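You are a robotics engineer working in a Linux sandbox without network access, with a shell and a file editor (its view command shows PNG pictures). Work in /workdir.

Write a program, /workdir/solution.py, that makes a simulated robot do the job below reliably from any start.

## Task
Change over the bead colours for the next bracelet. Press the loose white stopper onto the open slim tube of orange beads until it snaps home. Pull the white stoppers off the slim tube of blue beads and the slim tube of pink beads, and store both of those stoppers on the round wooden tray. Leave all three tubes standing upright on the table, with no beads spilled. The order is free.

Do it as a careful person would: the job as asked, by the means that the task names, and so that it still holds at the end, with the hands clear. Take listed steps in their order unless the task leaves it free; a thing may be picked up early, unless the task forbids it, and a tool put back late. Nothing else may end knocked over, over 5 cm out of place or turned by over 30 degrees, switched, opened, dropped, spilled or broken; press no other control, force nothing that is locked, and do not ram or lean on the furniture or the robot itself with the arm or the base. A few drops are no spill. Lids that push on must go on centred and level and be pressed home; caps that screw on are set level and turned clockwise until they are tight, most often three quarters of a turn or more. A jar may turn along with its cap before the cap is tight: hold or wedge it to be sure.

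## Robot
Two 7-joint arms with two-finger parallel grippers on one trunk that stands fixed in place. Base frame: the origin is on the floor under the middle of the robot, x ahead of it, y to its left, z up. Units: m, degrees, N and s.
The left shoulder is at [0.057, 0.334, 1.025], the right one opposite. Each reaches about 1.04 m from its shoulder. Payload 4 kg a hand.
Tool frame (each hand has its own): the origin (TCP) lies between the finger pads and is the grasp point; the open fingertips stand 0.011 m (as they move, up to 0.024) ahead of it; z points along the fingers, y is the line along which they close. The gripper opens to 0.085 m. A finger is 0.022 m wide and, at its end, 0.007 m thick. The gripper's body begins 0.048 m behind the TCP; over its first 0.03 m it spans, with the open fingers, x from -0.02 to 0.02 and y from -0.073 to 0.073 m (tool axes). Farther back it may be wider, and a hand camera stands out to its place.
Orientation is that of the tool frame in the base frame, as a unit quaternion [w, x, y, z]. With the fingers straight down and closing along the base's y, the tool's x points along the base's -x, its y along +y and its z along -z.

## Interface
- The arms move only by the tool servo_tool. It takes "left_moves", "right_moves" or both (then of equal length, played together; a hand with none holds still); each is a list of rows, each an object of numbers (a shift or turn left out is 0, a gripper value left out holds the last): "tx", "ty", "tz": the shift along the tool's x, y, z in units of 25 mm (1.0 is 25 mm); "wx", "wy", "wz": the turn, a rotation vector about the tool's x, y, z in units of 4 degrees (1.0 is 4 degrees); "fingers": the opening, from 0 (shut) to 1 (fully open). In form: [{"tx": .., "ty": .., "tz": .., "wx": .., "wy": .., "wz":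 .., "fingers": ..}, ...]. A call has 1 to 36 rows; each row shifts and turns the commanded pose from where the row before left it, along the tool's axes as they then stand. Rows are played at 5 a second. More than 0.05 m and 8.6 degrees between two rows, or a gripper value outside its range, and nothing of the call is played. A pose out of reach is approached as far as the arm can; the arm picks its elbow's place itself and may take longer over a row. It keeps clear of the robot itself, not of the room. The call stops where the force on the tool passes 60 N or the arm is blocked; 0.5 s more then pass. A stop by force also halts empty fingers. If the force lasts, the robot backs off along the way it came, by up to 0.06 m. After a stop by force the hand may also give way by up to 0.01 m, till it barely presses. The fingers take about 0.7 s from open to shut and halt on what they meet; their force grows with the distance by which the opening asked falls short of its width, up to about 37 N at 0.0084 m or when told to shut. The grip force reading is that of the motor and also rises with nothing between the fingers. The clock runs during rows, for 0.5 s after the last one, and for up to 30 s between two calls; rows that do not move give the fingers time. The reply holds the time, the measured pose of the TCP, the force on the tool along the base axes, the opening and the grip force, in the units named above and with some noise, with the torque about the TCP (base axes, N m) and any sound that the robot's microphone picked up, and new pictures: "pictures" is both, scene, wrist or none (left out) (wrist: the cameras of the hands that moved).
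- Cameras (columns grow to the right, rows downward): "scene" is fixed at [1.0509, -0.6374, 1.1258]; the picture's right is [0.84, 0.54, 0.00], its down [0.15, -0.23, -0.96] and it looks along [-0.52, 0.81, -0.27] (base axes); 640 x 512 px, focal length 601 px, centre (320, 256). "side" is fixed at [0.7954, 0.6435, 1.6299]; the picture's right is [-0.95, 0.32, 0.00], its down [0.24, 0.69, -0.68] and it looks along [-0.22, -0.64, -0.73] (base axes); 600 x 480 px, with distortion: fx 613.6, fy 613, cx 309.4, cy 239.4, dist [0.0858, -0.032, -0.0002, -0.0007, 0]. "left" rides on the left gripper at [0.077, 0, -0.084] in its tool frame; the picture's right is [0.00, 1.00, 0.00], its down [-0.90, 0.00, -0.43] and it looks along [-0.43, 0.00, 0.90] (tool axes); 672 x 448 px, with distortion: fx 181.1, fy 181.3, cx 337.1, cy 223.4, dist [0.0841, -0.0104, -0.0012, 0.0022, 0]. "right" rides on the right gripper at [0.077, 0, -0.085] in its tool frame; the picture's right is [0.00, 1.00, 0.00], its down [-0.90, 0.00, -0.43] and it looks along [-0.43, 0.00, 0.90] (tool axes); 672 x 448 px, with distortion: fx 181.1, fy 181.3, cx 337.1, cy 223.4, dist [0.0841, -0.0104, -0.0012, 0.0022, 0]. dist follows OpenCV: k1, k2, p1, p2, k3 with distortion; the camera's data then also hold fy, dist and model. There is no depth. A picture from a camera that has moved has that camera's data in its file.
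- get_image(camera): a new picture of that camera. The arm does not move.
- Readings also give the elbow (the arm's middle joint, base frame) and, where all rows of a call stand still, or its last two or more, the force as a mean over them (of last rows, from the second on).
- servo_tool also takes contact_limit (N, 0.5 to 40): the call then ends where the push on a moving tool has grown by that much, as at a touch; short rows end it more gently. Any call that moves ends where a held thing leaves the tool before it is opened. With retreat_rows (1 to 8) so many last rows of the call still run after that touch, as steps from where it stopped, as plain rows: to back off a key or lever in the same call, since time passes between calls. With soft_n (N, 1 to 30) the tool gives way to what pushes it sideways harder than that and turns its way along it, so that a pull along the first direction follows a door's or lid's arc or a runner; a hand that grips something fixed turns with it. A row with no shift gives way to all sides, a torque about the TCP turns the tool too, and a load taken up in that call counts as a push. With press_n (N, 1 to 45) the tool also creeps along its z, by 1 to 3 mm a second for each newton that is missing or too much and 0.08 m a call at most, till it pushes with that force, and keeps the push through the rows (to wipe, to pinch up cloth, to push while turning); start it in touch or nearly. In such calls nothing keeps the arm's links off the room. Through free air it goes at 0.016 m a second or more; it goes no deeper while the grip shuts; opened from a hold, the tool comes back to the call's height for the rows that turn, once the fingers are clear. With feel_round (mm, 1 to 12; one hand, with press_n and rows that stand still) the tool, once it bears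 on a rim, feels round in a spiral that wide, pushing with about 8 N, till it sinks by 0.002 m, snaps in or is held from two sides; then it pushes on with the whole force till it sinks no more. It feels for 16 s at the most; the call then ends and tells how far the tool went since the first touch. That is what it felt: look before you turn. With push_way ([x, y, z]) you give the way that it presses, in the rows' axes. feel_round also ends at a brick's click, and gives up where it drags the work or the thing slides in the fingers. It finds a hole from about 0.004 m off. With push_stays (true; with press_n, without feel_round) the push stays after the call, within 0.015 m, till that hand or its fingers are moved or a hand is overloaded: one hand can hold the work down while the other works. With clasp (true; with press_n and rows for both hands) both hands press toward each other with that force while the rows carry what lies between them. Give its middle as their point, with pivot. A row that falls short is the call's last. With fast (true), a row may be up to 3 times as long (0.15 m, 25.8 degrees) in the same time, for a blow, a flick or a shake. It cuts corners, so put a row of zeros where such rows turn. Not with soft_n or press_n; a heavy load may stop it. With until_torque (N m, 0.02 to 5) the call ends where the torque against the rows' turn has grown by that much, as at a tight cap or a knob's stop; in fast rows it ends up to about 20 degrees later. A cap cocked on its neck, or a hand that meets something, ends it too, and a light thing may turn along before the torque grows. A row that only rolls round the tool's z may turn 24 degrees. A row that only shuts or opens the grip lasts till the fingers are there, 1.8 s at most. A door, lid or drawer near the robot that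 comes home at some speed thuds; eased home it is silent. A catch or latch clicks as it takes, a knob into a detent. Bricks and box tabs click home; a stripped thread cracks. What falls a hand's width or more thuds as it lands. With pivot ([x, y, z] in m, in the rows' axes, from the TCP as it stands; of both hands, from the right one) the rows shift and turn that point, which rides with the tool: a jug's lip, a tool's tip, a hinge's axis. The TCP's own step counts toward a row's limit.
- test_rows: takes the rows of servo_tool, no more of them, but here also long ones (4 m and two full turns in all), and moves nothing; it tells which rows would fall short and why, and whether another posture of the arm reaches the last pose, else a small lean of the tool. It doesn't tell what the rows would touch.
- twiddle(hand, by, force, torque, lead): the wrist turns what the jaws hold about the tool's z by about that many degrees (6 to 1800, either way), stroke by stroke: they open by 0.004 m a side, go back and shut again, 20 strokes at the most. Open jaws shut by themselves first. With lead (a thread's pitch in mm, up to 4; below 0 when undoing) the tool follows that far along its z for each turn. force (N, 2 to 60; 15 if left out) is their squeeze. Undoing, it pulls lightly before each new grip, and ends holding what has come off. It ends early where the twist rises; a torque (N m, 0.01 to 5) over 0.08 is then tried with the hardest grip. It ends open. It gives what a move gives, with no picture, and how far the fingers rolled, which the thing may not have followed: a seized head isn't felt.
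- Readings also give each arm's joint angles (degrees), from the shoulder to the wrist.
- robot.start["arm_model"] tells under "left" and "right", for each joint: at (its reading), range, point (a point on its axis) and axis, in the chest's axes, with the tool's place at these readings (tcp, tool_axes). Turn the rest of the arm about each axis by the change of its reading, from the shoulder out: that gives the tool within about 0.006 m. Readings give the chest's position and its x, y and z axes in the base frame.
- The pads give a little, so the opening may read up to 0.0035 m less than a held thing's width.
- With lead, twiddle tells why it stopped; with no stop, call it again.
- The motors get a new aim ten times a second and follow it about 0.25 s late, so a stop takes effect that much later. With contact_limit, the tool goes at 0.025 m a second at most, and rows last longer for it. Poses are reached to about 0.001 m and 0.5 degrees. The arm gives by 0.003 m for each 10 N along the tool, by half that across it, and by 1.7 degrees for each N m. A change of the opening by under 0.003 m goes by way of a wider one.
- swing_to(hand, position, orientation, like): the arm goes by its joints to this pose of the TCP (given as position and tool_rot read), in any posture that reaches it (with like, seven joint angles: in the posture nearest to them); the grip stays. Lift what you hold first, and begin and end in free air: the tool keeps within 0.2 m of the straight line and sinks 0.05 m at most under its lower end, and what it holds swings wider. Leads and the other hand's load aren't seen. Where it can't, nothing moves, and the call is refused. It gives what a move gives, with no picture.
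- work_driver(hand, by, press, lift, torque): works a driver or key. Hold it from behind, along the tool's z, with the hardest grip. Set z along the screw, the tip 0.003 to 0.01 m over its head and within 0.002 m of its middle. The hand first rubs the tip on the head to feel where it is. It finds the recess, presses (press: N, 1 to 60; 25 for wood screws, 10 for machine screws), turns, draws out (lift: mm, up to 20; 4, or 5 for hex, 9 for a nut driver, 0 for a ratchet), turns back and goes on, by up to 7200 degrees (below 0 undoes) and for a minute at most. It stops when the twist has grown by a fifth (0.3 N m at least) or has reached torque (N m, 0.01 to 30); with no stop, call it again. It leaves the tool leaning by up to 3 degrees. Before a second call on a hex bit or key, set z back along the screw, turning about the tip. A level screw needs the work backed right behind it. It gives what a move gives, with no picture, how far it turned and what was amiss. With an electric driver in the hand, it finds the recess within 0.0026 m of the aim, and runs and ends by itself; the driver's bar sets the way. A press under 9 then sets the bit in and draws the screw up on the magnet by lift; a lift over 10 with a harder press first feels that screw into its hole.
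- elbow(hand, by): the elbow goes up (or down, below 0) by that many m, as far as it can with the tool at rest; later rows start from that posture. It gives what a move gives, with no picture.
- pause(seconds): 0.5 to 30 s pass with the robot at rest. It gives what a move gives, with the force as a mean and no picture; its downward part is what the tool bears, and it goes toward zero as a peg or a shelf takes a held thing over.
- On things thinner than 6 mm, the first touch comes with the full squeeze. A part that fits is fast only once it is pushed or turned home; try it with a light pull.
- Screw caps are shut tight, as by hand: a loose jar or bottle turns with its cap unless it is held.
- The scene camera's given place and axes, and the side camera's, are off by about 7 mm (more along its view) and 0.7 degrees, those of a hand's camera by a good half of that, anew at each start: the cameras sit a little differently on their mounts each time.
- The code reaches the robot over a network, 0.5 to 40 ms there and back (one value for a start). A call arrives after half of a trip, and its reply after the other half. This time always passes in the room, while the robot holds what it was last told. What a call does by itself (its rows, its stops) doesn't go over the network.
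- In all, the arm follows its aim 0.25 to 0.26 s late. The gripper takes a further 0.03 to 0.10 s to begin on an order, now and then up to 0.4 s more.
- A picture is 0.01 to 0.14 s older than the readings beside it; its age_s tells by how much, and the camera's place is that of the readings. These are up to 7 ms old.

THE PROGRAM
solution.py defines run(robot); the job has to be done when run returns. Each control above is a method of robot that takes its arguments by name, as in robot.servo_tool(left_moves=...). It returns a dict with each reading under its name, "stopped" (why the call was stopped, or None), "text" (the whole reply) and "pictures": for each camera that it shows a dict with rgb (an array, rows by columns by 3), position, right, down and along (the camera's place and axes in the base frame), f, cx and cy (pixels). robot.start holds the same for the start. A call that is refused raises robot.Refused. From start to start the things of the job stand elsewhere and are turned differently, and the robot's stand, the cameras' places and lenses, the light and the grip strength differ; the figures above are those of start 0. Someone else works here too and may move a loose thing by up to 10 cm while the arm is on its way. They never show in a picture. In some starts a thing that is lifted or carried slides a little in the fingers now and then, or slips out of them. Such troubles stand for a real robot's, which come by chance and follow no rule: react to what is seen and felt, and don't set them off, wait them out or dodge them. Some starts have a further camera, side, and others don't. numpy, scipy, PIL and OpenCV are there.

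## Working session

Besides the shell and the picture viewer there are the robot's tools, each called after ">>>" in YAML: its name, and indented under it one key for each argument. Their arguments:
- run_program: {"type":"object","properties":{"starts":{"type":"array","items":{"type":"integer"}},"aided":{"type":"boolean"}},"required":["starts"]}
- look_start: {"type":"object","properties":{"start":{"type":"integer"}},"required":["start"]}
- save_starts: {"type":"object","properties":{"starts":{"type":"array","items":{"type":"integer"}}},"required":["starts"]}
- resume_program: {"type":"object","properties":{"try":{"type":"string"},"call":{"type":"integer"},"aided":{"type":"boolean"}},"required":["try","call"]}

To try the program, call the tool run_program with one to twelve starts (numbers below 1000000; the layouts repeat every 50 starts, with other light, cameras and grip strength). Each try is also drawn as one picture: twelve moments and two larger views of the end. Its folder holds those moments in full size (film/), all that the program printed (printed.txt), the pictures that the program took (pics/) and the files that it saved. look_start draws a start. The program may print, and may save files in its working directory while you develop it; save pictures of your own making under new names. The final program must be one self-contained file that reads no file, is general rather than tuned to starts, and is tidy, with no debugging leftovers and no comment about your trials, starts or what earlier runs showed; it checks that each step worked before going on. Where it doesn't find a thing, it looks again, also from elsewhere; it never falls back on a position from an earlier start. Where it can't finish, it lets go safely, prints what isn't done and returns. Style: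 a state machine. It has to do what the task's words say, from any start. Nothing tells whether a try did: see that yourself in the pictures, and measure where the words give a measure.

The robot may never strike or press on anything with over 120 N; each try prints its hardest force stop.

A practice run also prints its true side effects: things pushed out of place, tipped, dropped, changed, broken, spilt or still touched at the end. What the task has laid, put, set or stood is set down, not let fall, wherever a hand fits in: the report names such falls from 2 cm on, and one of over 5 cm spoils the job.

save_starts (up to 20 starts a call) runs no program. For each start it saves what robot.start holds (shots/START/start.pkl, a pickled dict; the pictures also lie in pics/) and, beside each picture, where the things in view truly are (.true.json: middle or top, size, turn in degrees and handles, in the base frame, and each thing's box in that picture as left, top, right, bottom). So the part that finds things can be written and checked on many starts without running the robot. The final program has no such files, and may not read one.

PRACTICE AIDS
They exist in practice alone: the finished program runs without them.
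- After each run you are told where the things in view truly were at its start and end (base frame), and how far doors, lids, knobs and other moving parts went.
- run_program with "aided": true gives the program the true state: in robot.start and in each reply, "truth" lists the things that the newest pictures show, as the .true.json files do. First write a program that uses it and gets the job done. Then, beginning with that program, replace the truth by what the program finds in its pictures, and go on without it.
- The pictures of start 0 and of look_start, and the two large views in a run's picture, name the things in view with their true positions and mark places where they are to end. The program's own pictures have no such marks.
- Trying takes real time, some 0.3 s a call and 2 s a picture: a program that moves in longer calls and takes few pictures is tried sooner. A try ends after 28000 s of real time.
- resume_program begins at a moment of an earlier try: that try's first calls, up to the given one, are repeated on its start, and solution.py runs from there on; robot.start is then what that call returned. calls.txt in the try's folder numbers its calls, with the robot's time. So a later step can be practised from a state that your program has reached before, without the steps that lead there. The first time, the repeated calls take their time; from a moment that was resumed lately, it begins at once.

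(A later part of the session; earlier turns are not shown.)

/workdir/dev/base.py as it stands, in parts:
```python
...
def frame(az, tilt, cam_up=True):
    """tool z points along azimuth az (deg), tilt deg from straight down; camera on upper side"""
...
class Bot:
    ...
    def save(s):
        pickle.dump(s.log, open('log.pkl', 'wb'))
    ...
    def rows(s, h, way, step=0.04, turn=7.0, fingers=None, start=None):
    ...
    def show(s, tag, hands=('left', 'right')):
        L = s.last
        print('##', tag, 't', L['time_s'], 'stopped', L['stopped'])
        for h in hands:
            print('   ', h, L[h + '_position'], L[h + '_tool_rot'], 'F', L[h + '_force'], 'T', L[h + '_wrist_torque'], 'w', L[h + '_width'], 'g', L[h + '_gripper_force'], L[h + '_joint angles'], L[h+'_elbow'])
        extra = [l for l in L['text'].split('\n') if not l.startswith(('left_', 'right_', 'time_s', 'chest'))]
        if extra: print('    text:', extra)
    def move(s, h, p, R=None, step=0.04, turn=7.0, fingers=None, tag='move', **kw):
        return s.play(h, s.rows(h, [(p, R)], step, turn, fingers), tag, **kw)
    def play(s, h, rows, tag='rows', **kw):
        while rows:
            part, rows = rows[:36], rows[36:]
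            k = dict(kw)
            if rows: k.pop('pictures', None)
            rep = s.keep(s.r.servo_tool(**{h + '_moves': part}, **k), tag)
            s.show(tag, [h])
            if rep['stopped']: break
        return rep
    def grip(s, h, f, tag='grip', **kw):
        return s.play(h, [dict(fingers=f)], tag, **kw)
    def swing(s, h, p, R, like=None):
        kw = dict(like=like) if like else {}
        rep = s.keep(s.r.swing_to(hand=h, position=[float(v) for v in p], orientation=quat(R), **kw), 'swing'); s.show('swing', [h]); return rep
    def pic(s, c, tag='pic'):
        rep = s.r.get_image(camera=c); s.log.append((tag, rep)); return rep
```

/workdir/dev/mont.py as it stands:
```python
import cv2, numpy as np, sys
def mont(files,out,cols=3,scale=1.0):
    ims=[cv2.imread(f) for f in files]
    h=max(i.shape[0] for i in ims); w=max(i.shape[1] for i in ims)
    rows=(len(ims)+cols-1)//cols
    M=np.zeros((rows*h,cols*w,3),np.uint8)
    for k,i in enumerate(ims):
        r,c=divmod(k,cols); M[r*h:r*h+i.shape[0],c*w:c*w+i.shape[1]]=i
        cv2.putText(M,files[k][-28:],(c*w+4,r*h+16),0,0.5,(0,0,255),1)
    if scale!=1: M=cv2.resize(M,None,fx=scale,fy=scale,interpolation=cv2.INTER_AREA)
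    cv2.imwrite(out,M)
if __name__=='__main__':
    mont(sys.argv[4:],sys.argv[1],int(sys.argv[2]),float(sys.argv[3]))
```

View /workdir/dev/m1.png

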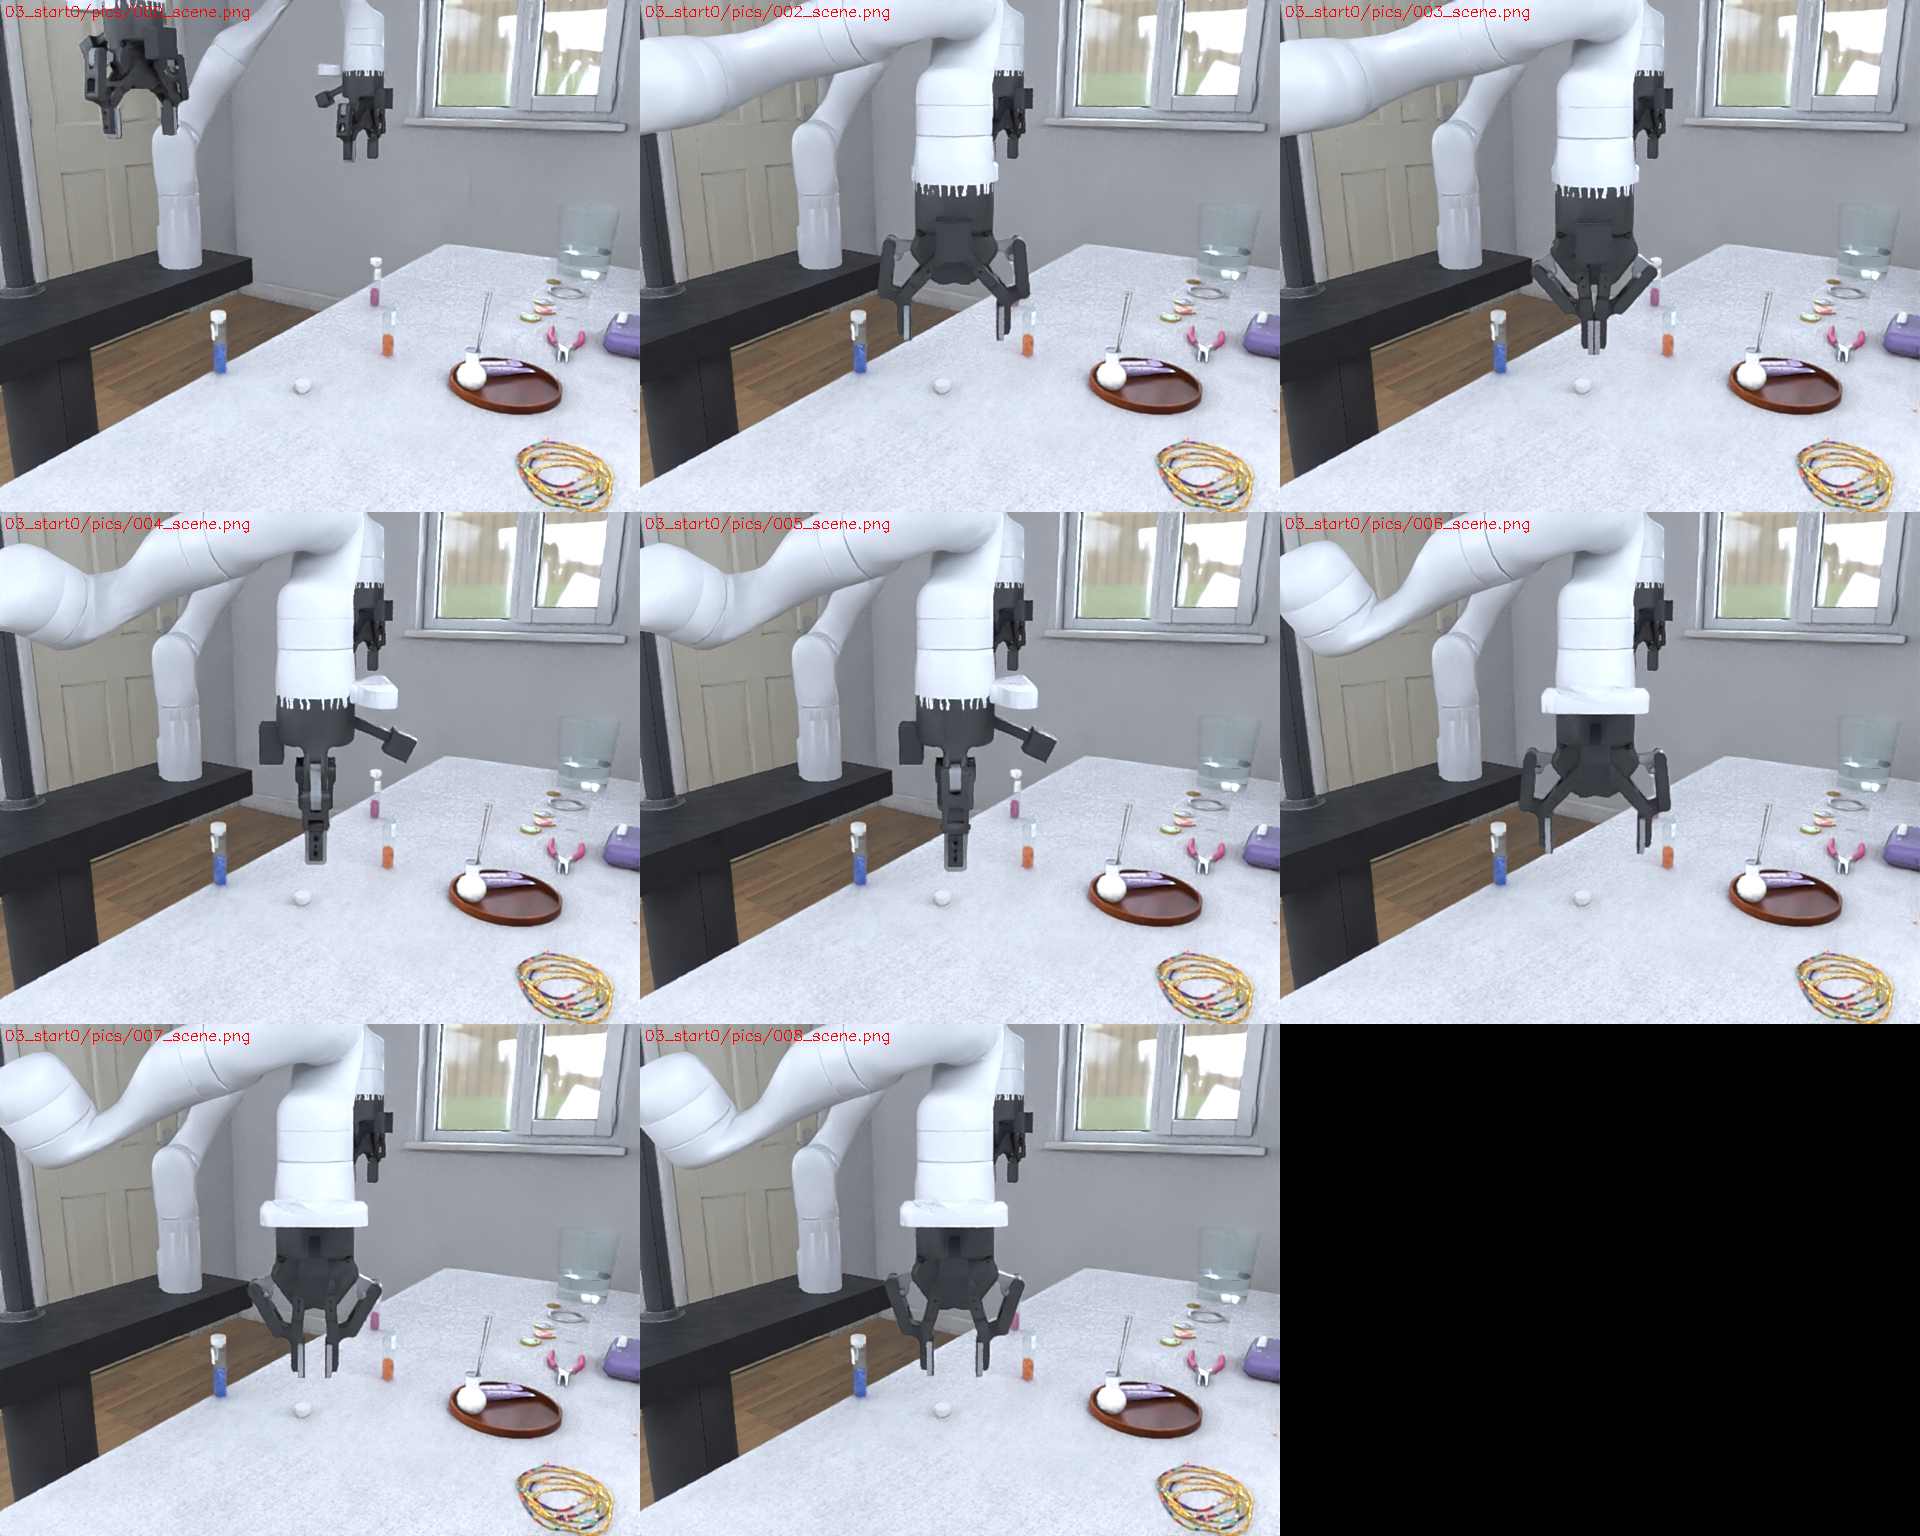

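```bash
cd /workdir; cat > dev/geo.py <<'E'
import numpy as np, cv2
from scipy.spatial.transform import Rotation as Rot
def project(cam,P):
    d=np.asarray(P,float)-cam['position']
    x=d@cam['right']; y=d@cam['down']; z=d@cam['along']
    x=x/z; y=y/z
    if 'dist' in cam:
        k1,k2,p1,p2,k3=cam['dist']; r2=x*x+y*y; g=1+r2*(k1+r2*(k2+r2*k3))
        x,y=x*g+2*p1*x*y+p2*(r2+2*x*x), y*g+p1*(r2+2*y*y)+2*p2*x*y
    return np.stack([cam['f']*x+cam['cx'],cam.get('fy',cam['f'])*y+cam['cy']],-1)
def pose(rep,h):
    q=rep[h+'_tool_rot']; return np.array(rep[h+'_position']),Rot.from_quat([q[1],q[2],q[3],q[0]]).as_matrix()
E
python3 - <<'E'
import sys; sys.path.insert(0,'dev')
from geo import *
import pickle
log=pickle.load(open('runs/003_start0/log.pkl','rb'))
outs=[]
for i,ax in [(4,0),(2,1),(7,1)]:
    rep=log[i][1]; cam=rep['pictures']['scene']; p,R=pose(rep,'right')
    a=np.arange(-0.09,0.11,0.00033); z=np.arange(-0.26,0.04,0.00033)
    A,Z=np.meshgrid(a,z); P=p+A[...,None]*R[:,ax]+Z[...,None]*R[:,2]
    uv=project(cam,P).astype(np.float32)
    im=cv2.remap(cam['rgb'],uv[...,0],uv[...,1],cv2.INTER_CUBIC)[...,::-1].copy()
    im=(255*(im/255.)**0.6).astype(np.uint8)
    for v in range(-80,110,20):
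        c=int((v/1000+0.09)/0.00033); cv2.line(im,(c,0),(c,999),(0,0,255) if v==0 else (0,160,0),1); cv2.putText(im,str(v),(c,12),0,0.4,(0,0,255))
    for v in range(-240,40,20):
        c=int((v/1000+0.26)/0.00033); cv2.line(im,(0,c),(999,c),(0,0,255) if v==0 else (0,160,0),1); cv2.putText(im,str(v),(0,c),0,0.4,(0,0,255))
    outs.append(im)
cv2.imwrite('dev/m1.png',np.hstack(outs))
E
python3 dev/mont.py dev/m2.png 2 1 runs/003_start0/pics/{003_right,006_right,007_right,013_left}.png
```

```text
(no output)
```

View /workdir/dev/m1.png

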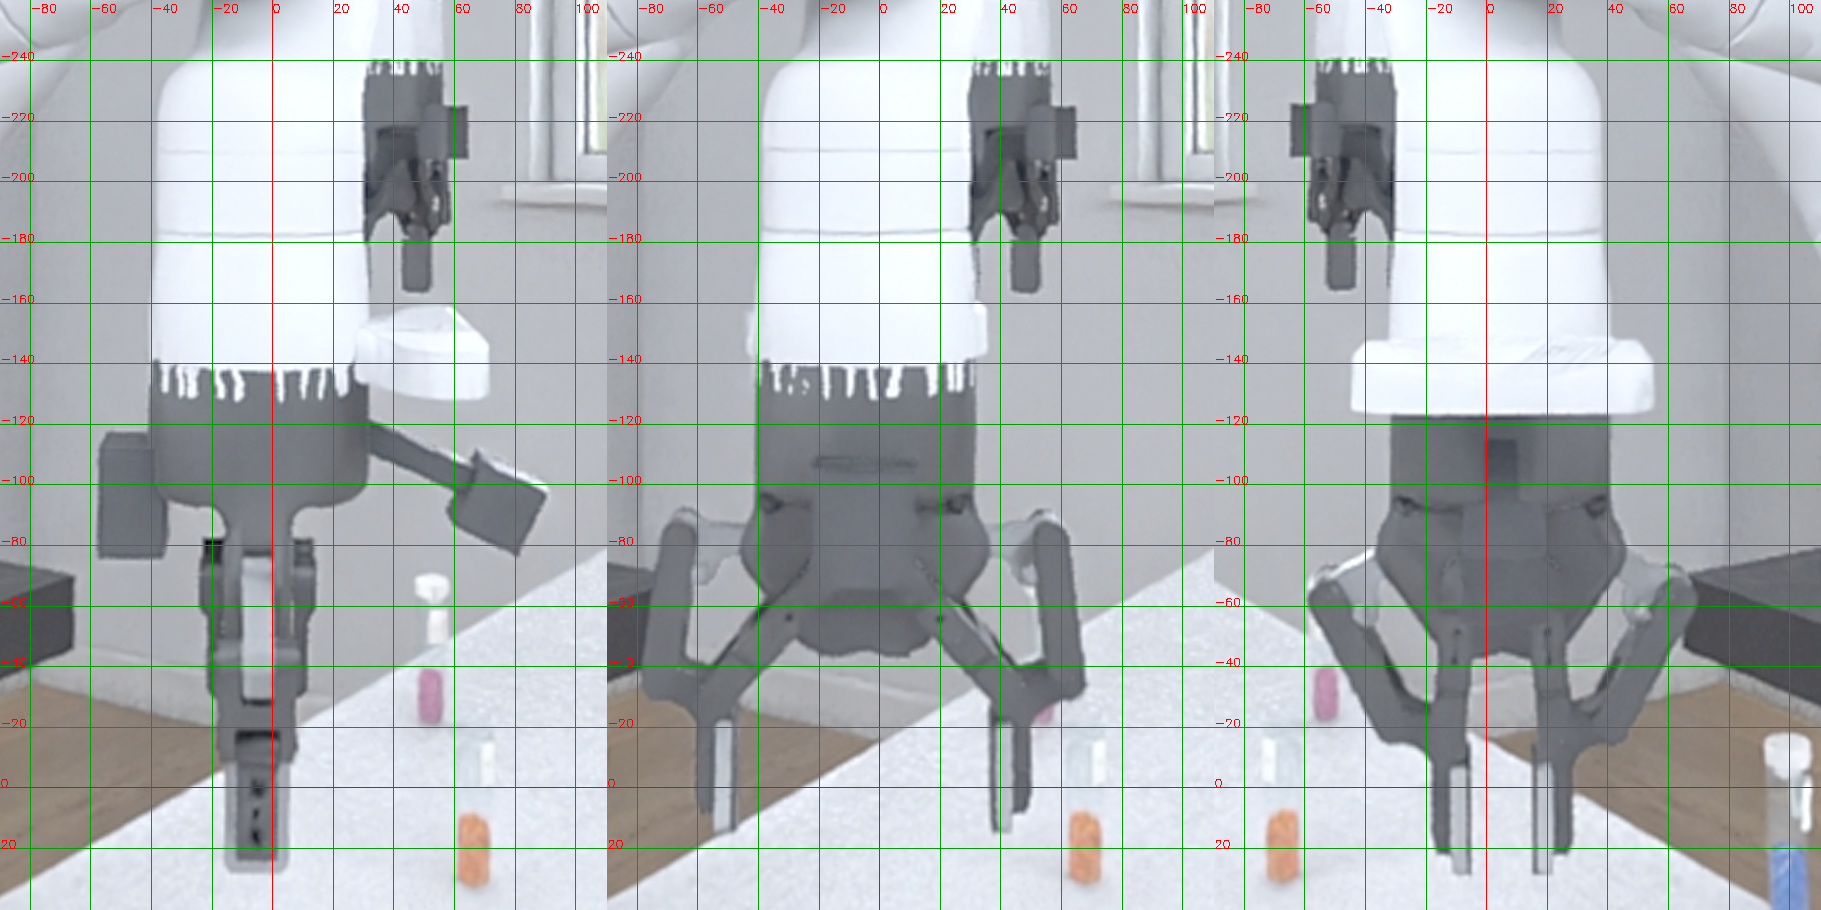

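View /workdir/dev/m2.png

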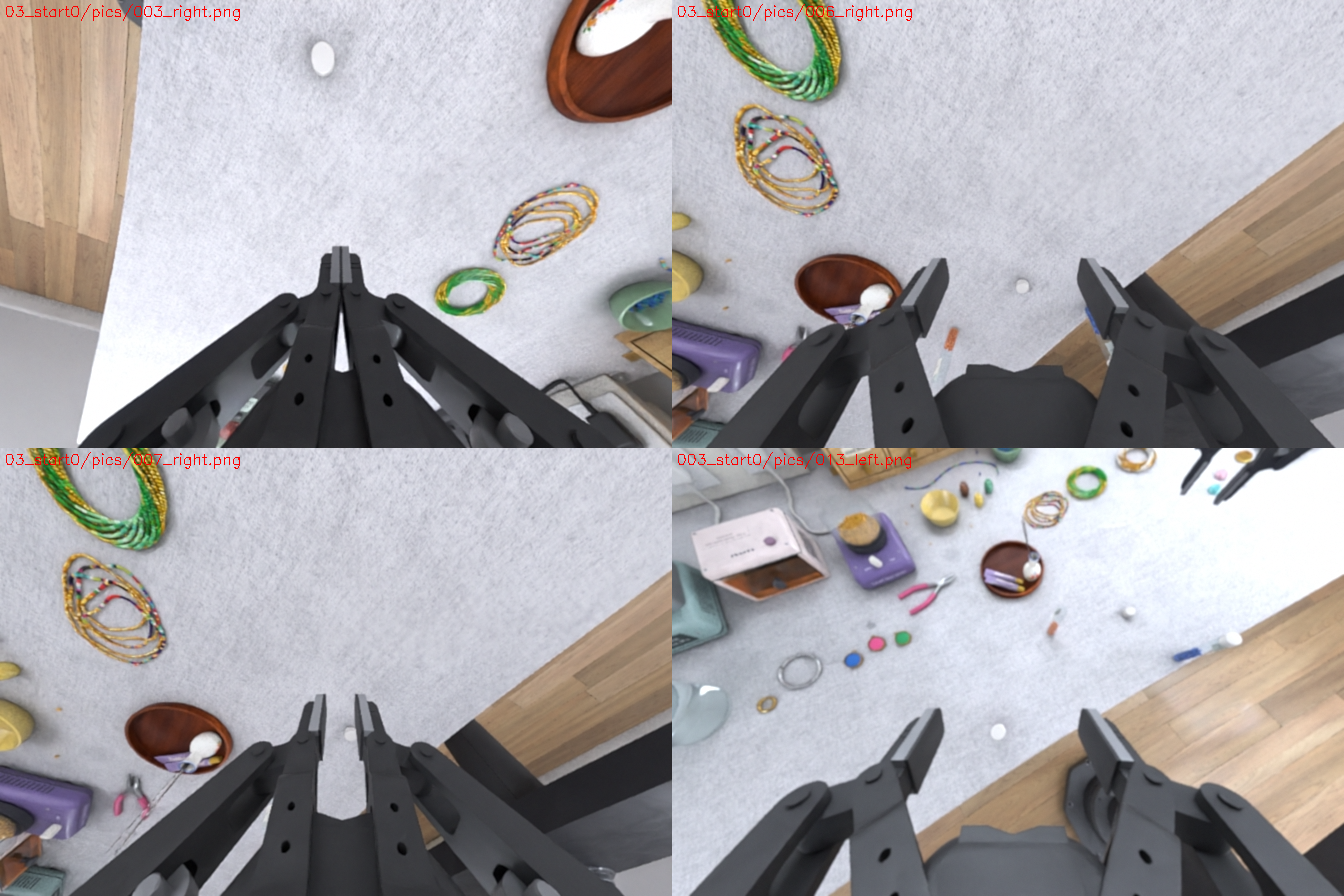

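```bash
cd /workdir; cat > dev/e2.py <<'E'
def truth(b, near=None, names=('seed bead tube', 'bead tube stopper')):
    for t in b.last.get('truth', []):
        if t['name'] in names and (near is None or np.linalg.norm(np.array(t['centre'][:2]) - near[:2]) < 0.08):
            print('      truth', t['name'], t['centre'], 'tilt', t['tilt'], 'yaw', t['yaw'])
def corner_tcp(P, R):
    return np.array(P) - R @ np.array([-0.011, 0, 0.0235])
def run(robot):
    b = Bot(robot)
    try:
        T = np.array([0.548, -0.088, 0.76])
        Rh = frame(75, 65); Rt = frame(-60, 40)
        H = T + [0, 0, 0.038] - Rh[:, 2] * 0.010
        b.swing('right', H - Rh[:, 2] * 0.06 + [0, 0, 0.15], Rh)
        C = corner_tcp(T + [0, 0, 0.0808], Rt)
        b.swing('left', C - Rt[:, 2] * 0.06 + [0, 0, 0.12], Rt)
        b.move('right', H - Rh[:, 2] * 0.06, Rh, fingers=0.55, pictures='wrist')
        b.move('right', H, Rh, step=0.015, pictures='wrist')
        b.grip('right', 0.0, pictures='both'); truth(b, T)
        b.move('left', C - Rt[:, 2] * 0.04, Rt, fingers=0.45, pictures='wrist')
        b.move('left', C, Rt, step=0.01, pictures='both')
        b.grip('left', 0.0, pictures='both'); truth(b, T); b.show('both')
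        for i in range(8):
            b.play('left', b.rows('left', [(b.pose('left')[0] + [0, 0, 0.002], None)]) + [{}, {}, {}], 'pull'); b.show('both', ['right']); truth(b, T)
        b.move('left', b.pose('left')[0] + [0, 0, 0.05], Rt, step=0.02, pictures='both'); truth(b, T)
        b.pic('right')
        # put it back on to learn about the snap
        b.move('left', C + [0, 0, 0.010], Rt, step=0.02, pictures='both'); truth(b, T)
        b.pic('right')
        for i in range(10):
            b.play('left', b.rows('left', [(b.pose('left')[0] - [0, 0, 0.002], None)]) + [{}, {}, {}], 'push'); b.show('both', ['right']); truth(b, T)
            if b.last['left_force'][2] > 35: break
        b.grip('left', 0.45, pictures='both'); truth(b, T)
        b.move('left', C - Rt[:, 2] * 0.06 + [0, 0, 0.05], Rt)
        b.grip('right', 0.55)
        b.move('right', H - Rh[:, 2] * 0.06, Rh, pictures='both'); truth(b, T)
    finally:
        b.save()
E
cat dev/base.py dev/e2.py > solution.py
```

```text
(no output)
```

>>> run_program:
  starts: [0]
  aided: true

```text
start 0: the program ran to its end; ended at 49 s after 34 calls; force stops 0; side effects: none; picture: runs/004_start0/film.png
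truly, at the start (base frame, m): seed bead tube middle [0.714, 0.086, 0.8], turned 108.0 degrees; seed bead tube middle [0.548, -0.088, 0.8], turned -64.0 degrees; round wooden tray middle [0.884, 0.081, 0.766], turned -150.0 degrees; seed bead tube middle [0.598, 0.269, 0.8], turned 83.0 degrees; bead tube stopper middle [0.598, 0.269, 0.842], turned 83.0 degrees; bead tube stopper middle [0.548, -0.088, 0.842], turned -64.0 degrees; bead tube stopper middle [0.67, -0.07, 0.767], turned -90.0 degrees; resin pendant middle [0.853, 0.356, 0.763], turned -60.0 degrees; resin pendant middle [0.853, 0.449, 0.763], turned -110.0 degrees; resin pendant middle [0.865, 0.402, 0.763], turned -85.0 degrees; tool drawer middle [0.739, 0.37, 0.641], slid to 0.0 (shut 0.0, open 0.32)
truly, at the end (base frame, m): seed bead tube middle [0.714, 0.086, 0.8], turned 108.0 degrees; seed bead tube middle [0.548, -0.088, 0.8], turned -64.0 degrees; round wooden tray middle [0.884, 0.081, 0.766], turned -150.0 degrees; seed bead tube middle [0.598, 0.269, 0.8], turned 83.0 degrees; bead tube stopper middle [0.551, -0.091, 0.847], turned -64.0 degrees; bead tube stopper middle [0.67, -0.07, 0.767], turned -90.0 degrees; bead tube stopper middle [0.598, 0.269, 0.842], turned 83.0 degrees; long beading needle middle [0.851, 0.064, 0.826], turned -153.0 degrees; long beading needle middle [0.852, 0.064, 0.826], turned -153.0 degrees; long beading needle middle [0.852, 0.063, 0.827], turned -152.0 degrees; long beading needle middle [0.855, 0.062, 0.827], turned -153.0 degrees; small flowered vase middle [0.849, 0.053, 0.789], turned -150.0 degrees; glue tube cap middle [0.828, 0.091, 0.77], turned -48.0 degrees; glue tube cap middle [0.845, 0.085, 0.77], turned -48.0 degrees; polished cabochon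 stone middle [0.825, -0.42, 0.765], turned -90.0 degrees; small glue tube middle [0.857, 0.116, 0.771], turned -48.0 degrees
truly, parts that move: tool drawer slides from 0 (shut) to 320 (open) mm: 0 at the start, 0 to 0 on the way, 0 at the end
.0189 g 36.9 [-42.0, 81.1, -58.5, 109.8, -39.7, 11.1, 135.9] [0.3611, -0.6159, 1.096]
    text: ["left joints allow a turn about the tool's z of: [220.0, -290.0]"]
      truth seed bead tube [0.548, -0.088, 0.8] tilt 0 yaw -64.0
      truth bead tube stopper [0.551, -0.09, 0.846] tilt 1 yaw -64.0
## push t 43.2 stopped None
    left [0.5471, -0.0842, 0.869] [0.172, 0.811, -0.469, 0.305] F [-0.1, 1.8, 18.0] T [-0.07, -0.05, -0.01] w 0.0201 g 37.0 [14.9, 42.0, -25.6, 103.6, -74.1, 2.7, 104.4] [0.3332, 0.2653, 1.3362]
    text: ["left joints allow a turn about the tool's z of: [320.0, -290.0]"]
## both t 43.2 stopped None
    right [0.5458, -0.0979, 0.8016] [-0.329, 0.67, 0.511, 0.427] F [1.3, -0.2, 0.0] T [0.07, 0.11, -0.03] w 0.0189 g 36.6 [-42.0, 81.2, -58.5, 109.8, -39.7, 11.1, 135.9] [0.3611, -0.6159, 1.096]
    text: ["left joints allow a turn about the tool's z of: [320.0, -290.0]"]
      truth seed bead tube [0.548, -0.088, 0.8] tilt 0 yaw -64.0
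      truth bead tube stopper [0.551, -0.091, 0.846] tilt 2 yaw -64.0
## grip t 45.2 stopped None
    left [0.5471, -0.0836, 0.8693] [0.172, 0.811, -0.469, 0.305] F [-0.3, -0.6, 0.1] T [-0.01, 0.02, 0.04] w 0.0384 g 0.1 [14.8, 41.9, -25.7, 103.7, -73.8, 2.7, 104.1] [0.3318, 0.265, 1.3388]
    text: ["left joints allow a turn about the tool's z of: [220.0, -280.0]"]
      truth seed bead tube [0.548, -0.088, 0.8] tilt 0 yaw -64.0
      truth bead tube stopper [0.552, -0.091, 0.847] tilt 0 yaw -64.0
## move t 46.8 stopped None
    left [0.5255, -0.0483, 0.95] [0.172, 0.817, -0.469, 0.288] F [-0.4, -0.3, 0.4] T [0.07, 0.01, -0.01] w 0.0384 g 0.0 [28.9, 26.9, -0.4, 105.1, -56.5, 23.1, 78.8] [0.23, 0.2413, 1.3976]
    text: ["left joints allow a turn about the tool's z of: [210.0, -270.0]"]
## grip t 47.9 stopped None
    right [0.5458, -0.0977, 0.8018] [-0.328, 0.67, 0.512, 0.427] F [-0.4, 0.5, 0.5] T [0.02, -0.03, 0.03] w 0.0463 g 0.1 [-42.0, 81.1, -58.6, 109.9, -39.7, 11.0, 135.9] [0.3611, -0.6159, 1.096]
    text: ["right joints allow a turn about the tool's z of: [340.0, -140.0]"]
## move t 48.9 stopped None
    right [0.5314, -0.1488, 0.8274] [-0.327, 0.67, 0.512, 0.427] F [1.4, -0.2, -0.5] T [0.02, 0.05, -0.03] w 0.0463 g 0.0 [-48.3, 74.8, -56.1, 112.1, -37.7, 18.5, 133.4] [0.323, -0.6358, 1.1408]
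    text: ["right joints allow a turn about the tool's z of: [340.0, -140.0]"]
      truth seed bead tube [0.548, -0.088, 0.8] tilt 0 yaw -64.0
      truth bead tube stopper [0.551, -0.091, 0.847] tilt 0 yaw -64.0
```

```bash
cd /workdir; grep -v 'joints allow a turn about the tool.s z of: \[[-0-9., ]*\]"\]' runs/004_start0/printed.txt | sed -E 's/\] \[[-0-9., ]+\] F/] F/; s/ \[[-0-9., ]+\]$//; s/seed bead //; s/bead tube //' | cut -c1-200 | grep -v '## both' | head -120; ls runs/004_start0/pics/*.png | wc -l;  python3 dev/mont.py dev/m1.png 3 1 runs/004_start0/pics/0{05,08,17,19,2?,3?}*.png 2>&1 | tail -1; ls runs/004_start0/pics/*.png | xargs -n1 basename | tr '\n' ' '
```

```text
## swing t 3.5 stopped None
    right [0.5312, -0.1492, 0.9775] F [-0.4, 0.7, 0.9] T [-0.02, -0.01, 0.01] w 0.0853 g 0.0 [-49.6, 50.9, -58.7, 111.3, -44.7, 33.1, 120.5]
## swing t 8.9 stopped None
    left [0.5253, -0.0487, 1.0318] F [-0.2, -0.3, -0.6] T [0.0, 0.02, -0.01] w 0.085 g 0.0 [34.4, 20.0, 7.0, 98.9, -43.4, 33.0, 62.6]
## move t 10.4 stopped None
    right [0.5313, -0.149, 0.8283] F [-0.6, 0.4, 0.1] T [-0.02, 0.04, 0.02] w 0.0472 g 0.1 [-48.0, 74.2, -55.4, 112.0, -39.5, 19.2, 134.9]
## move t 12.0 stopped None
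    right [0.5465, -0.0975, 0.8017] F [0.0, 0.3, 0.0] T [0.0, -0.03, 0.04] w 0.0472 g 0.1 [-41.9, 81.1, -58.5, 109.7, -39.8, 11.1, 135.9]
## grip t 13.1 stopped None
    right [0.5456, -0.0977, 0.8017] F [-0.2, -0.5, 0.2] T [0.0, 0.01, 0.01] w 0.0189 g 36.8 [-42.0, 81.1, -58.5, 109.9, -39.7, 11.0, 135.9]
      truth tube [0.548, -0.088, 0.8] tilt 0 yaw -64.0
      truth stopper [0.548, -0.088, 0.842] tilt 0 yaw -64.0
## move t 14.6 stopped None
    left [0.5316, -0.06, 0.8966] F [0.0, -0.3, -0.1] T [0.09, 0.04, 0.03] w 0.0389 g 0.2 [20.6, 34.4, -14.0, 106.7, -68.7, 11.8, 95.0]
## move t 16.1 stopped None
    left [0.5443, -0.0817, 0.8651] F [0.1, -0.7, -0.5] T [-0.01, -0.03, 0.0] w 0.0389 g 0.1 [18.7, 40.8, -20.0, 103.6, -71.3, 6.1, 99.4]
## grip t 17.2 stopped None
    left [0.5445, -0.0816, 0.8649] F [0.2, -0.7, -0.8] T [0.03, -0.08, 0.01] w 0.0201 g 37.0 [18.6, 40.8, -20.0, 103.6, -71.3, 6.0, 99.4]
      truth tube [0.548, -0.088, 0.8] tilt 0 yaw -64.0
      truth stopper [0.548, -0.088, 0.842] tilt 0 yaw -64.0
    left [0.5445, -0.0816, 0.8649] F [0.2, -0.7, -0.8] T [0.03, -0.08, 0.01] w 0.0201 g 37.0 [18.6, 40.8, -20.0, 103.6, -71.3, 6.0, 99.4]
    right [0.5455, -0.0978, 0.8018] F [-1.3, -0.7, 0.2] T [0.04, -0.02, -0.04] w 0.0189 g 36.7 [-42.1, 81.1, -58.6, 109.9, -39.7, 11.0, 136.0]
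## pull t 18.6 stopped None
    left [0.5448, -0.0823, 0.8668] F [-0.9, 0.8, -3.0] T [0.06, 0.03, 0.02] w 0.0201 g 37.1 [19.7, 40.4, -18.4, 103.3, -70.7, 7.1, 98.2]
    right [0.5461, -0.098, 0.8032] F [-0.4, -0.6, 3.2] T [0.07, 0.02, -0.01] w 0.0189 g 37.1 [-42.1, 81.0, -58.6, 109.9, -39.7, 11.1, 135.9]
      truth tube [0.549, -0.088, 0.802] tilt 0 yaw -64.0
      truth stopper [0.549, -0.088, 0.844] tilt 0 yaw -64.0
## pull t 19.9 stopped None
    left [0.545, -0.0822, 0.8699] F [0.1, 0.0, -0.6] T [-0.04, 0.0, -0.03] w 0.0201 g 36.9 [20.2, 39.9, -17.6, 103.3, -70.4, 7.8, 97.6]
    text: ["left joints allow a turn about the tool's z of: [220.0, -280.0]", 'heard: pop']
    right [0.5458, -0.0978, 0.8017] F [-0.7, -0.2, -0.2] T [-0.01, -0.02, -0.02] w 0.0189 g 37.2 [-42.0, 81.1, -58.5, 109.9, -39.7, 11.0, 135.9]
    text: ["left joints allow a turn about the tool's z of: [220.0, -280.0]", 'heard: pop']
      truth tube [0.548, -0.088, 0.8] tilt 0 yaw -64.0
      truth stopper [0.549, -0.089, 0.847] tilt 0 yaw -64.0
## pull t 21.2 stopped None
    left [0.5449, -0.0822, 0.8715] F [-1.0, 0.3, 0.3] T [-0.05, -0.02, -0.01] w 0.0201 g 37.0 [20.7, 39.6, -16.7, 103.2, -70.0, 8.3, 96.8]
    right [0.5458, -0.0977, 0.8017] F [-0.1, -0.2, 0.4] T [-0.02, 0.0, -0.04] w 0.0189 g 36.5 [-42.0, 81.1, -58.5, 109.9, -39.7, 11.0, 135.9]
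      truth tube [0.548, -0.088, 0.8] tilt 0 yaw -64.0
      truth stopper [0.549, -0.089, 0.849] tilt 0 yaw -64.0
## pull t 22.5 stopped None
    left [0.5448, -0.0819, 0.8738] F [0.4, -0.1, -0.7] T [0.02, -0.01, -0.02] w 0.0201 g 36.9 [21.2, 39.2, -15.9, 103.2, -69.6, 8.9, 96.1]
    right [0.5458, -0.0977, 0.8017] F [0.5, -1.0, 0.7] T [-0.02, 0.02, -0.02] w 0.0189 g 36.9 [-42.0, 81.1, -58.5, 109.9, -39.7, 11.0, 135.9]
      truth tube [0.548, -0.088, 0.8] tilt 0 yaw -64.0
      truth stopper [0.549, -0.088, 0.851] tilt 0 yaw -64.0
## pull t 23.8 stopped None
    left [0.5449, -0.0818, 0.8757] F [0.2, -0.1, 0.6] T [0.0, 0.02, 0.02] w 0.0201 g 36.7 [21.7, 38.9, -15.2, 103.1, -69.2, 9.4, 95.4]
    right [0.5458, -0.0977, 0.8017] F [0.2, -0.4, -1.2] T [0.03, -0.03, -0.03] w 0.0189 g 36.7 [-42.0, 81.1, -58.5, 109.9, -39.7, 11.0, 135.9]
      truth tube [0.548, -0.088, 0.8] tilt 0 yaw -64.0
      truth stopper [0.549, -0.088, 0.853] tilt 0 yaw -64.0
## pull t 25.1 stopped None
    left [0.545, -0.0817, 0.8777] F [0.0, 0.7, 1.8] T [-0.02, 0.0, 0.01] w 0.0201 g 37.4 [22.2, 38.6, -14.5, 103.1, -68.8, 9.9, 94.8]
    right [0.5458, -0.0977, 0.8017] F [-0.6, -0.3, 0.1] T [-0.01, -0.01, 0.04] w 0.0189 g 37.0 [-42.0, 81.1, -58.5, 109.9, -39.7, 11.0, 135.9]
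      truth tube [0.548, -0.088, 0.8] tilt 0 yaw -64.0
      truth stopper [0.549, -0.088, 0.855] tilt 0 yaw -64.0
## pull t 26.4 stopped None
    left [0.544, -0.0821, 0.8802] F [0.4, -0.5, -0.7] T [0.02, 0.01, 0.01] w 0.0201 g 36.5 [22.7, 38.2, -13.7, 103.1, -68.3, 10.4, 93.9]
    right [0.5458, -0.0977, 0.8017] F [0.5, -0.4, 0.6] T [0.0, 0.01, -0.01] w 0.0189 g 37.0 [-42.0, 81.1, -58.5, 109.9, -39.7, 11.0, 135.9]
      truth tube [0.548, -0.088, 0.8] tilt 0 yaw -64.0
      truth stopper [0.548, -0.089, 0.857] tilt 0 yaw -64.0
## pull t 27.7 stopped None
    left [0.5443, -0.0818, 0.8822] F [-0.1, -0.2, -0.8] T [0.02, 0.0, -0.02] w 0.0201 g 36.5 [23.2, 37.8, -13.0, 103.0, -67.9, 10.9, 93.2]
    right [0.5458, -0.0977, 0.8017] F [0.0, 0.1, -0.1] T [-0.02, -0.01, -0.01] w 0.0189 g 36.6 [-42.0, 81.1, -58.5, 109.9, -39.7, 11.0, 135.9]
      truth tube [0.548, -0.088, 0.8] tilt 0 yaw -64.0
      truth stopper [0.548, -0.088, 0.859] tilt 0 yaw -64.0
## move t 28.9 stopped None
    left [0.5437, -0.0823, 0.9319] F [0.0, -0.4, 0.1] T [0.0, -0.02, 0.01] w 0.0201 g 36.7 [31.1, 31.9, -1.2, 100.9, -58.3, 20.0, 79.2]
      truth tube [0.548, -0.088, 0.8] tilt 0 yaw -64.0
      truth stopper [0.548, -0.089, 0.909] tilt 0 yaw -64.0
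## move t 30.0 stopped None
    left [0.546, -0.0817, 0.8767] F [0.0, -0.7, -0.4] T [-0.01, -0.03, 0.03] w 0.0201 g 36.7 [21.9, 38.8, -14.7, 103.1, -70.8, 9.8, 97.0]
      truth tube [0.548, -0.088, 0.8] tilt 0 yaw -64.0
      truth stopper [0.55, -0.088, 0.854] tilt 0 yaw -64.0
## push t 31.4 stopped None
    left [0.5457, -0.0819, 0.8746] F [0.8, 0.6, -0.3] T [0.02, -0.04, 0.05] w 0.0201 g 36.8 [21.4, 39.1, -15.5, 103.2, -71.3, 9.2, 97.7]
    right [0.5458, -0.0978, 0.8017] F [0.7, -0.8, 0.4] T [0.04, 0.03, 0.01] w 0.0189 g 36.8 [-42.0, 81.1, -58.5, 109.9, -39.7, 11.0, 135.9]
      truth tube [0.548, -0.088, 0.8] tilt 0 yaw -64.0
      truth stopper [0.549, -0.088, 0.852] tilt 0 yaw -64.0
## push t 32.7 stopped None
    left [0.5455, -0.0819, 0.8727] F [-0.6, -0.5, 0.1] T [0.0, 0.0, 0.02] w 0.0201 g 36.9 [20.9, 39.5, -16.3, 103.3, -71.6, 8.7, 98.4]
    right [0.5458, -0.0977, 0.8017] F [-0.4, 0.1, -0.3] T [0.04, 0.0, 0.01] w 0.0189 g 37.1 [-42.0, 81.1, -58.5, 109.9, -39.7, 11.0, 135.9]
      truth tube [0.548, -0.088, 0.8] tilt 0 yaw -64.0
      truth stopper [0.549, -0.088, 0.85] tilt 0 yaw -64.0
## push t 34.0 stopped None
    left [0.5449, -0.0823, 0.87] F [-0.5, -0.2, -0.5] T [-0.02, -0.02, 0.0] w 0.0201 g 37.2 [20.2, 40.0, -17.5, 103.3, -72.2, 7.8, 99.4]
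    right [0.5458, -0.0977, 0.8017] F [-0.5, 0.0, -0.3] T [0.0, 0.02, 0.03] w 0.0189 g 37.0 [-42.0, 81.1, -58.5, 109.9, -39.7, 11.0, 135.9]
      truth tube [0.548, -0.088, 0.8] tilt 0 yaw -64.0
      truth stopper [0.549, -0.089, 0.847] tilt 0 yaw -64.0
## push t 35.3 stopped None
    left [0.5454, -0.0823, 0.8697] F [-0.6, -0.9, 2.2] T [0.0, -0.03, 0.0] w 0.0201 g 36.7 [19.4, 40.2, -18.6, 103.4, -72.6, 7.1, 100.2]
    right [0.5458, -0.0977, 0.8017] F [-0.4, -0.1, -0.6] T [0.0, -0.01, 0.0] w 0.0189 g 36.6 [-42.0, 81.1, -58.5, 109.8, -39.7, 11.0, 135.9]
      truth tube [0.548, -0.088, 0.8] tilt 0 yaw -64.0
      truth stopper [0.55, -0.089, 0.847] tilt 0 yaw -64.0
## push t 36.6 stopped None
    left [0.5463, -0.0824, 0.8695] F [-0.8, 0.4, 3.9] T [-0.04, 0.01, -0.02] w 0.0201 g 37.5 [19.1, 40.4, -19.1, 103.4, -72.8, 6.9, 100.6]
    right [0.5459, -0.0978, 0.8017] F [1.0, 0.4, 0.4] T [-0.04, 0.03, -0.03] w 0.0189 g 36.5 [-42.0, 81.1, -58.5, 109.8, -39.7, 11.0, 135.9]
      truth tube [0.548, -0.088, 0.8] tilt 0 yaw -64.0
      truth stopper [0.55, -0.089, 0.847] tilt 0 yaw -64.0
## push t 37.9 stopped None
    left [0.5464, -0.0824, 0.8693] F [-1.0, -0.4, 6.6] T [-0.04, -0.01, 0.01] w 0.0201 g 36.8 [18.1, 40.7, -20.6, 103.5, -73.3, 6.0, 101.7]
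    right [0.5458, -0.0978, 0.8017] F [0.8, -0.1, -0.1] T [0.0, 0.0, -0.01] w 0.0189 g 36.5 [-42.0, 81.1, -58.5, 109.8, -39.7, 11.0, 135.9]
      truth tube [0.548, -0.088, 0.8] tilt 0 yaw -64.0
      truth stopper [0.55, -0.089, 0.846] tilt 1 yaw -64.0
## push t 39.2 stopped None
    left [0.5469, -0.0825, 0.8693] F [-0.3, 0.5, 9.7] T [-0.08, -0.02, -0.02] w 0.0201 g 37.4 [17.4, 40.9, -21.6, 103.5, -73.6, 5.3, 102.4]
    right [0.5459, -0.0978, 0.8017] F [0.7, -0.7, 0.3] T [0.02, 0.05, -0.02] w 0.0189 g 36.9 [-42.0, 81.1, -58.5, 109.8, -39.8, 11.1, 135.9]
      truth tube [0.548, -0.088, 0.8] tilt 0 yaw -64.0
      truth stopper [0.551, -0.089, 0.846] tilt 1 yaw -64.0
## push t 40.5 stopped None
    left [0.5469, -0.083, 0.8692] F [0.4, 1.0, 11.5] T [-0.08, -0.06, 0.01] w 0.0201 g 36.9 [16.7, 41.2, -22.8, 103.5, -73.8, 4.5, 103.1]
    right [0.5458, -0.0979, 0.8016] F [1.2, -1.1, 0.7] T [0.1, 0.02, -0.01] w 0.0189 g 37.2 [-42.0, 81.2, -58.5, 109.8, -39.7, 11.1, 135.9]
      truth tube [0.548, -0.088, 0.8] tilt 0 yaw -64.0
      truth stopper [0.551, -0.09, 0.846] tilt 1 yaw -64.0
## push t 41.9 stopped None
    left [0.547, -0.0832, 0.8691] F [-1.4, 0.5, 15.5] T [-0.11, -0.08, 0.0] w 0.0201 g 36.5 [15.6, 41.6, -24.5, 103.6, -74.1, 3.4, 103.9]
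    right [0.5458, -0.0979, 0.8016] F [1.2, -0.7, -0.9] T [0.01, 0.05, -0.03] w 0.0189 g 36.9 [-42.0, 81.1, -58.5, 109.8, -39.7, 11.1, 135.9]
      truth tube [0.548, -0.088, 0.8] tilt 0 yaw -64.0
      truth stopper [0.551, -0.09, 0.846] tilt 1 yaw -64.0
## push t 43.2 stopped None
    left [0.5471, -0.0842, 0.869] F [-0.1, 1.8, 18.0] T [-0.07, -0.05, -0.01] w 0.0201 g 37.0 [14.9, 42.0, -25.6, 103.6, -74.1, 2.7, 104.4]
    right [0.5458, -0.0979, 0.8016] F [1.3, -0.2, 0.0] T [0.07, 0.11, -0.03] w 0.0189 g 36.6 [-42.0, 81.2, -58.5, 109.8, -39.7, 11.1, 135.9]
23
AttributeError: 'NoneType' object has no attribute 'shape'
000_left.png 000_right.png 000_scene.png 000_side.png 004_right.png 005_right.png 006_right.png 006_scene.png 007_left.png 008_left.png 008_scene.png 009_left.png 009_scene.png 020_left.png 020_scene.png 021_right.png 022_left.png 022_scene.png 023_right.png 036_left.png 036_scene.png 039_right.png 039_scene.png 
```

```bash
cd /workdir; python3 dev/mont.py dev/m1.png 3 1 runs/004_start0/pics/{004_right,005_right,006_right,007_left,008_left,009_left,009_scene,020_left,023_right}.png
```

```text
(no output)
```

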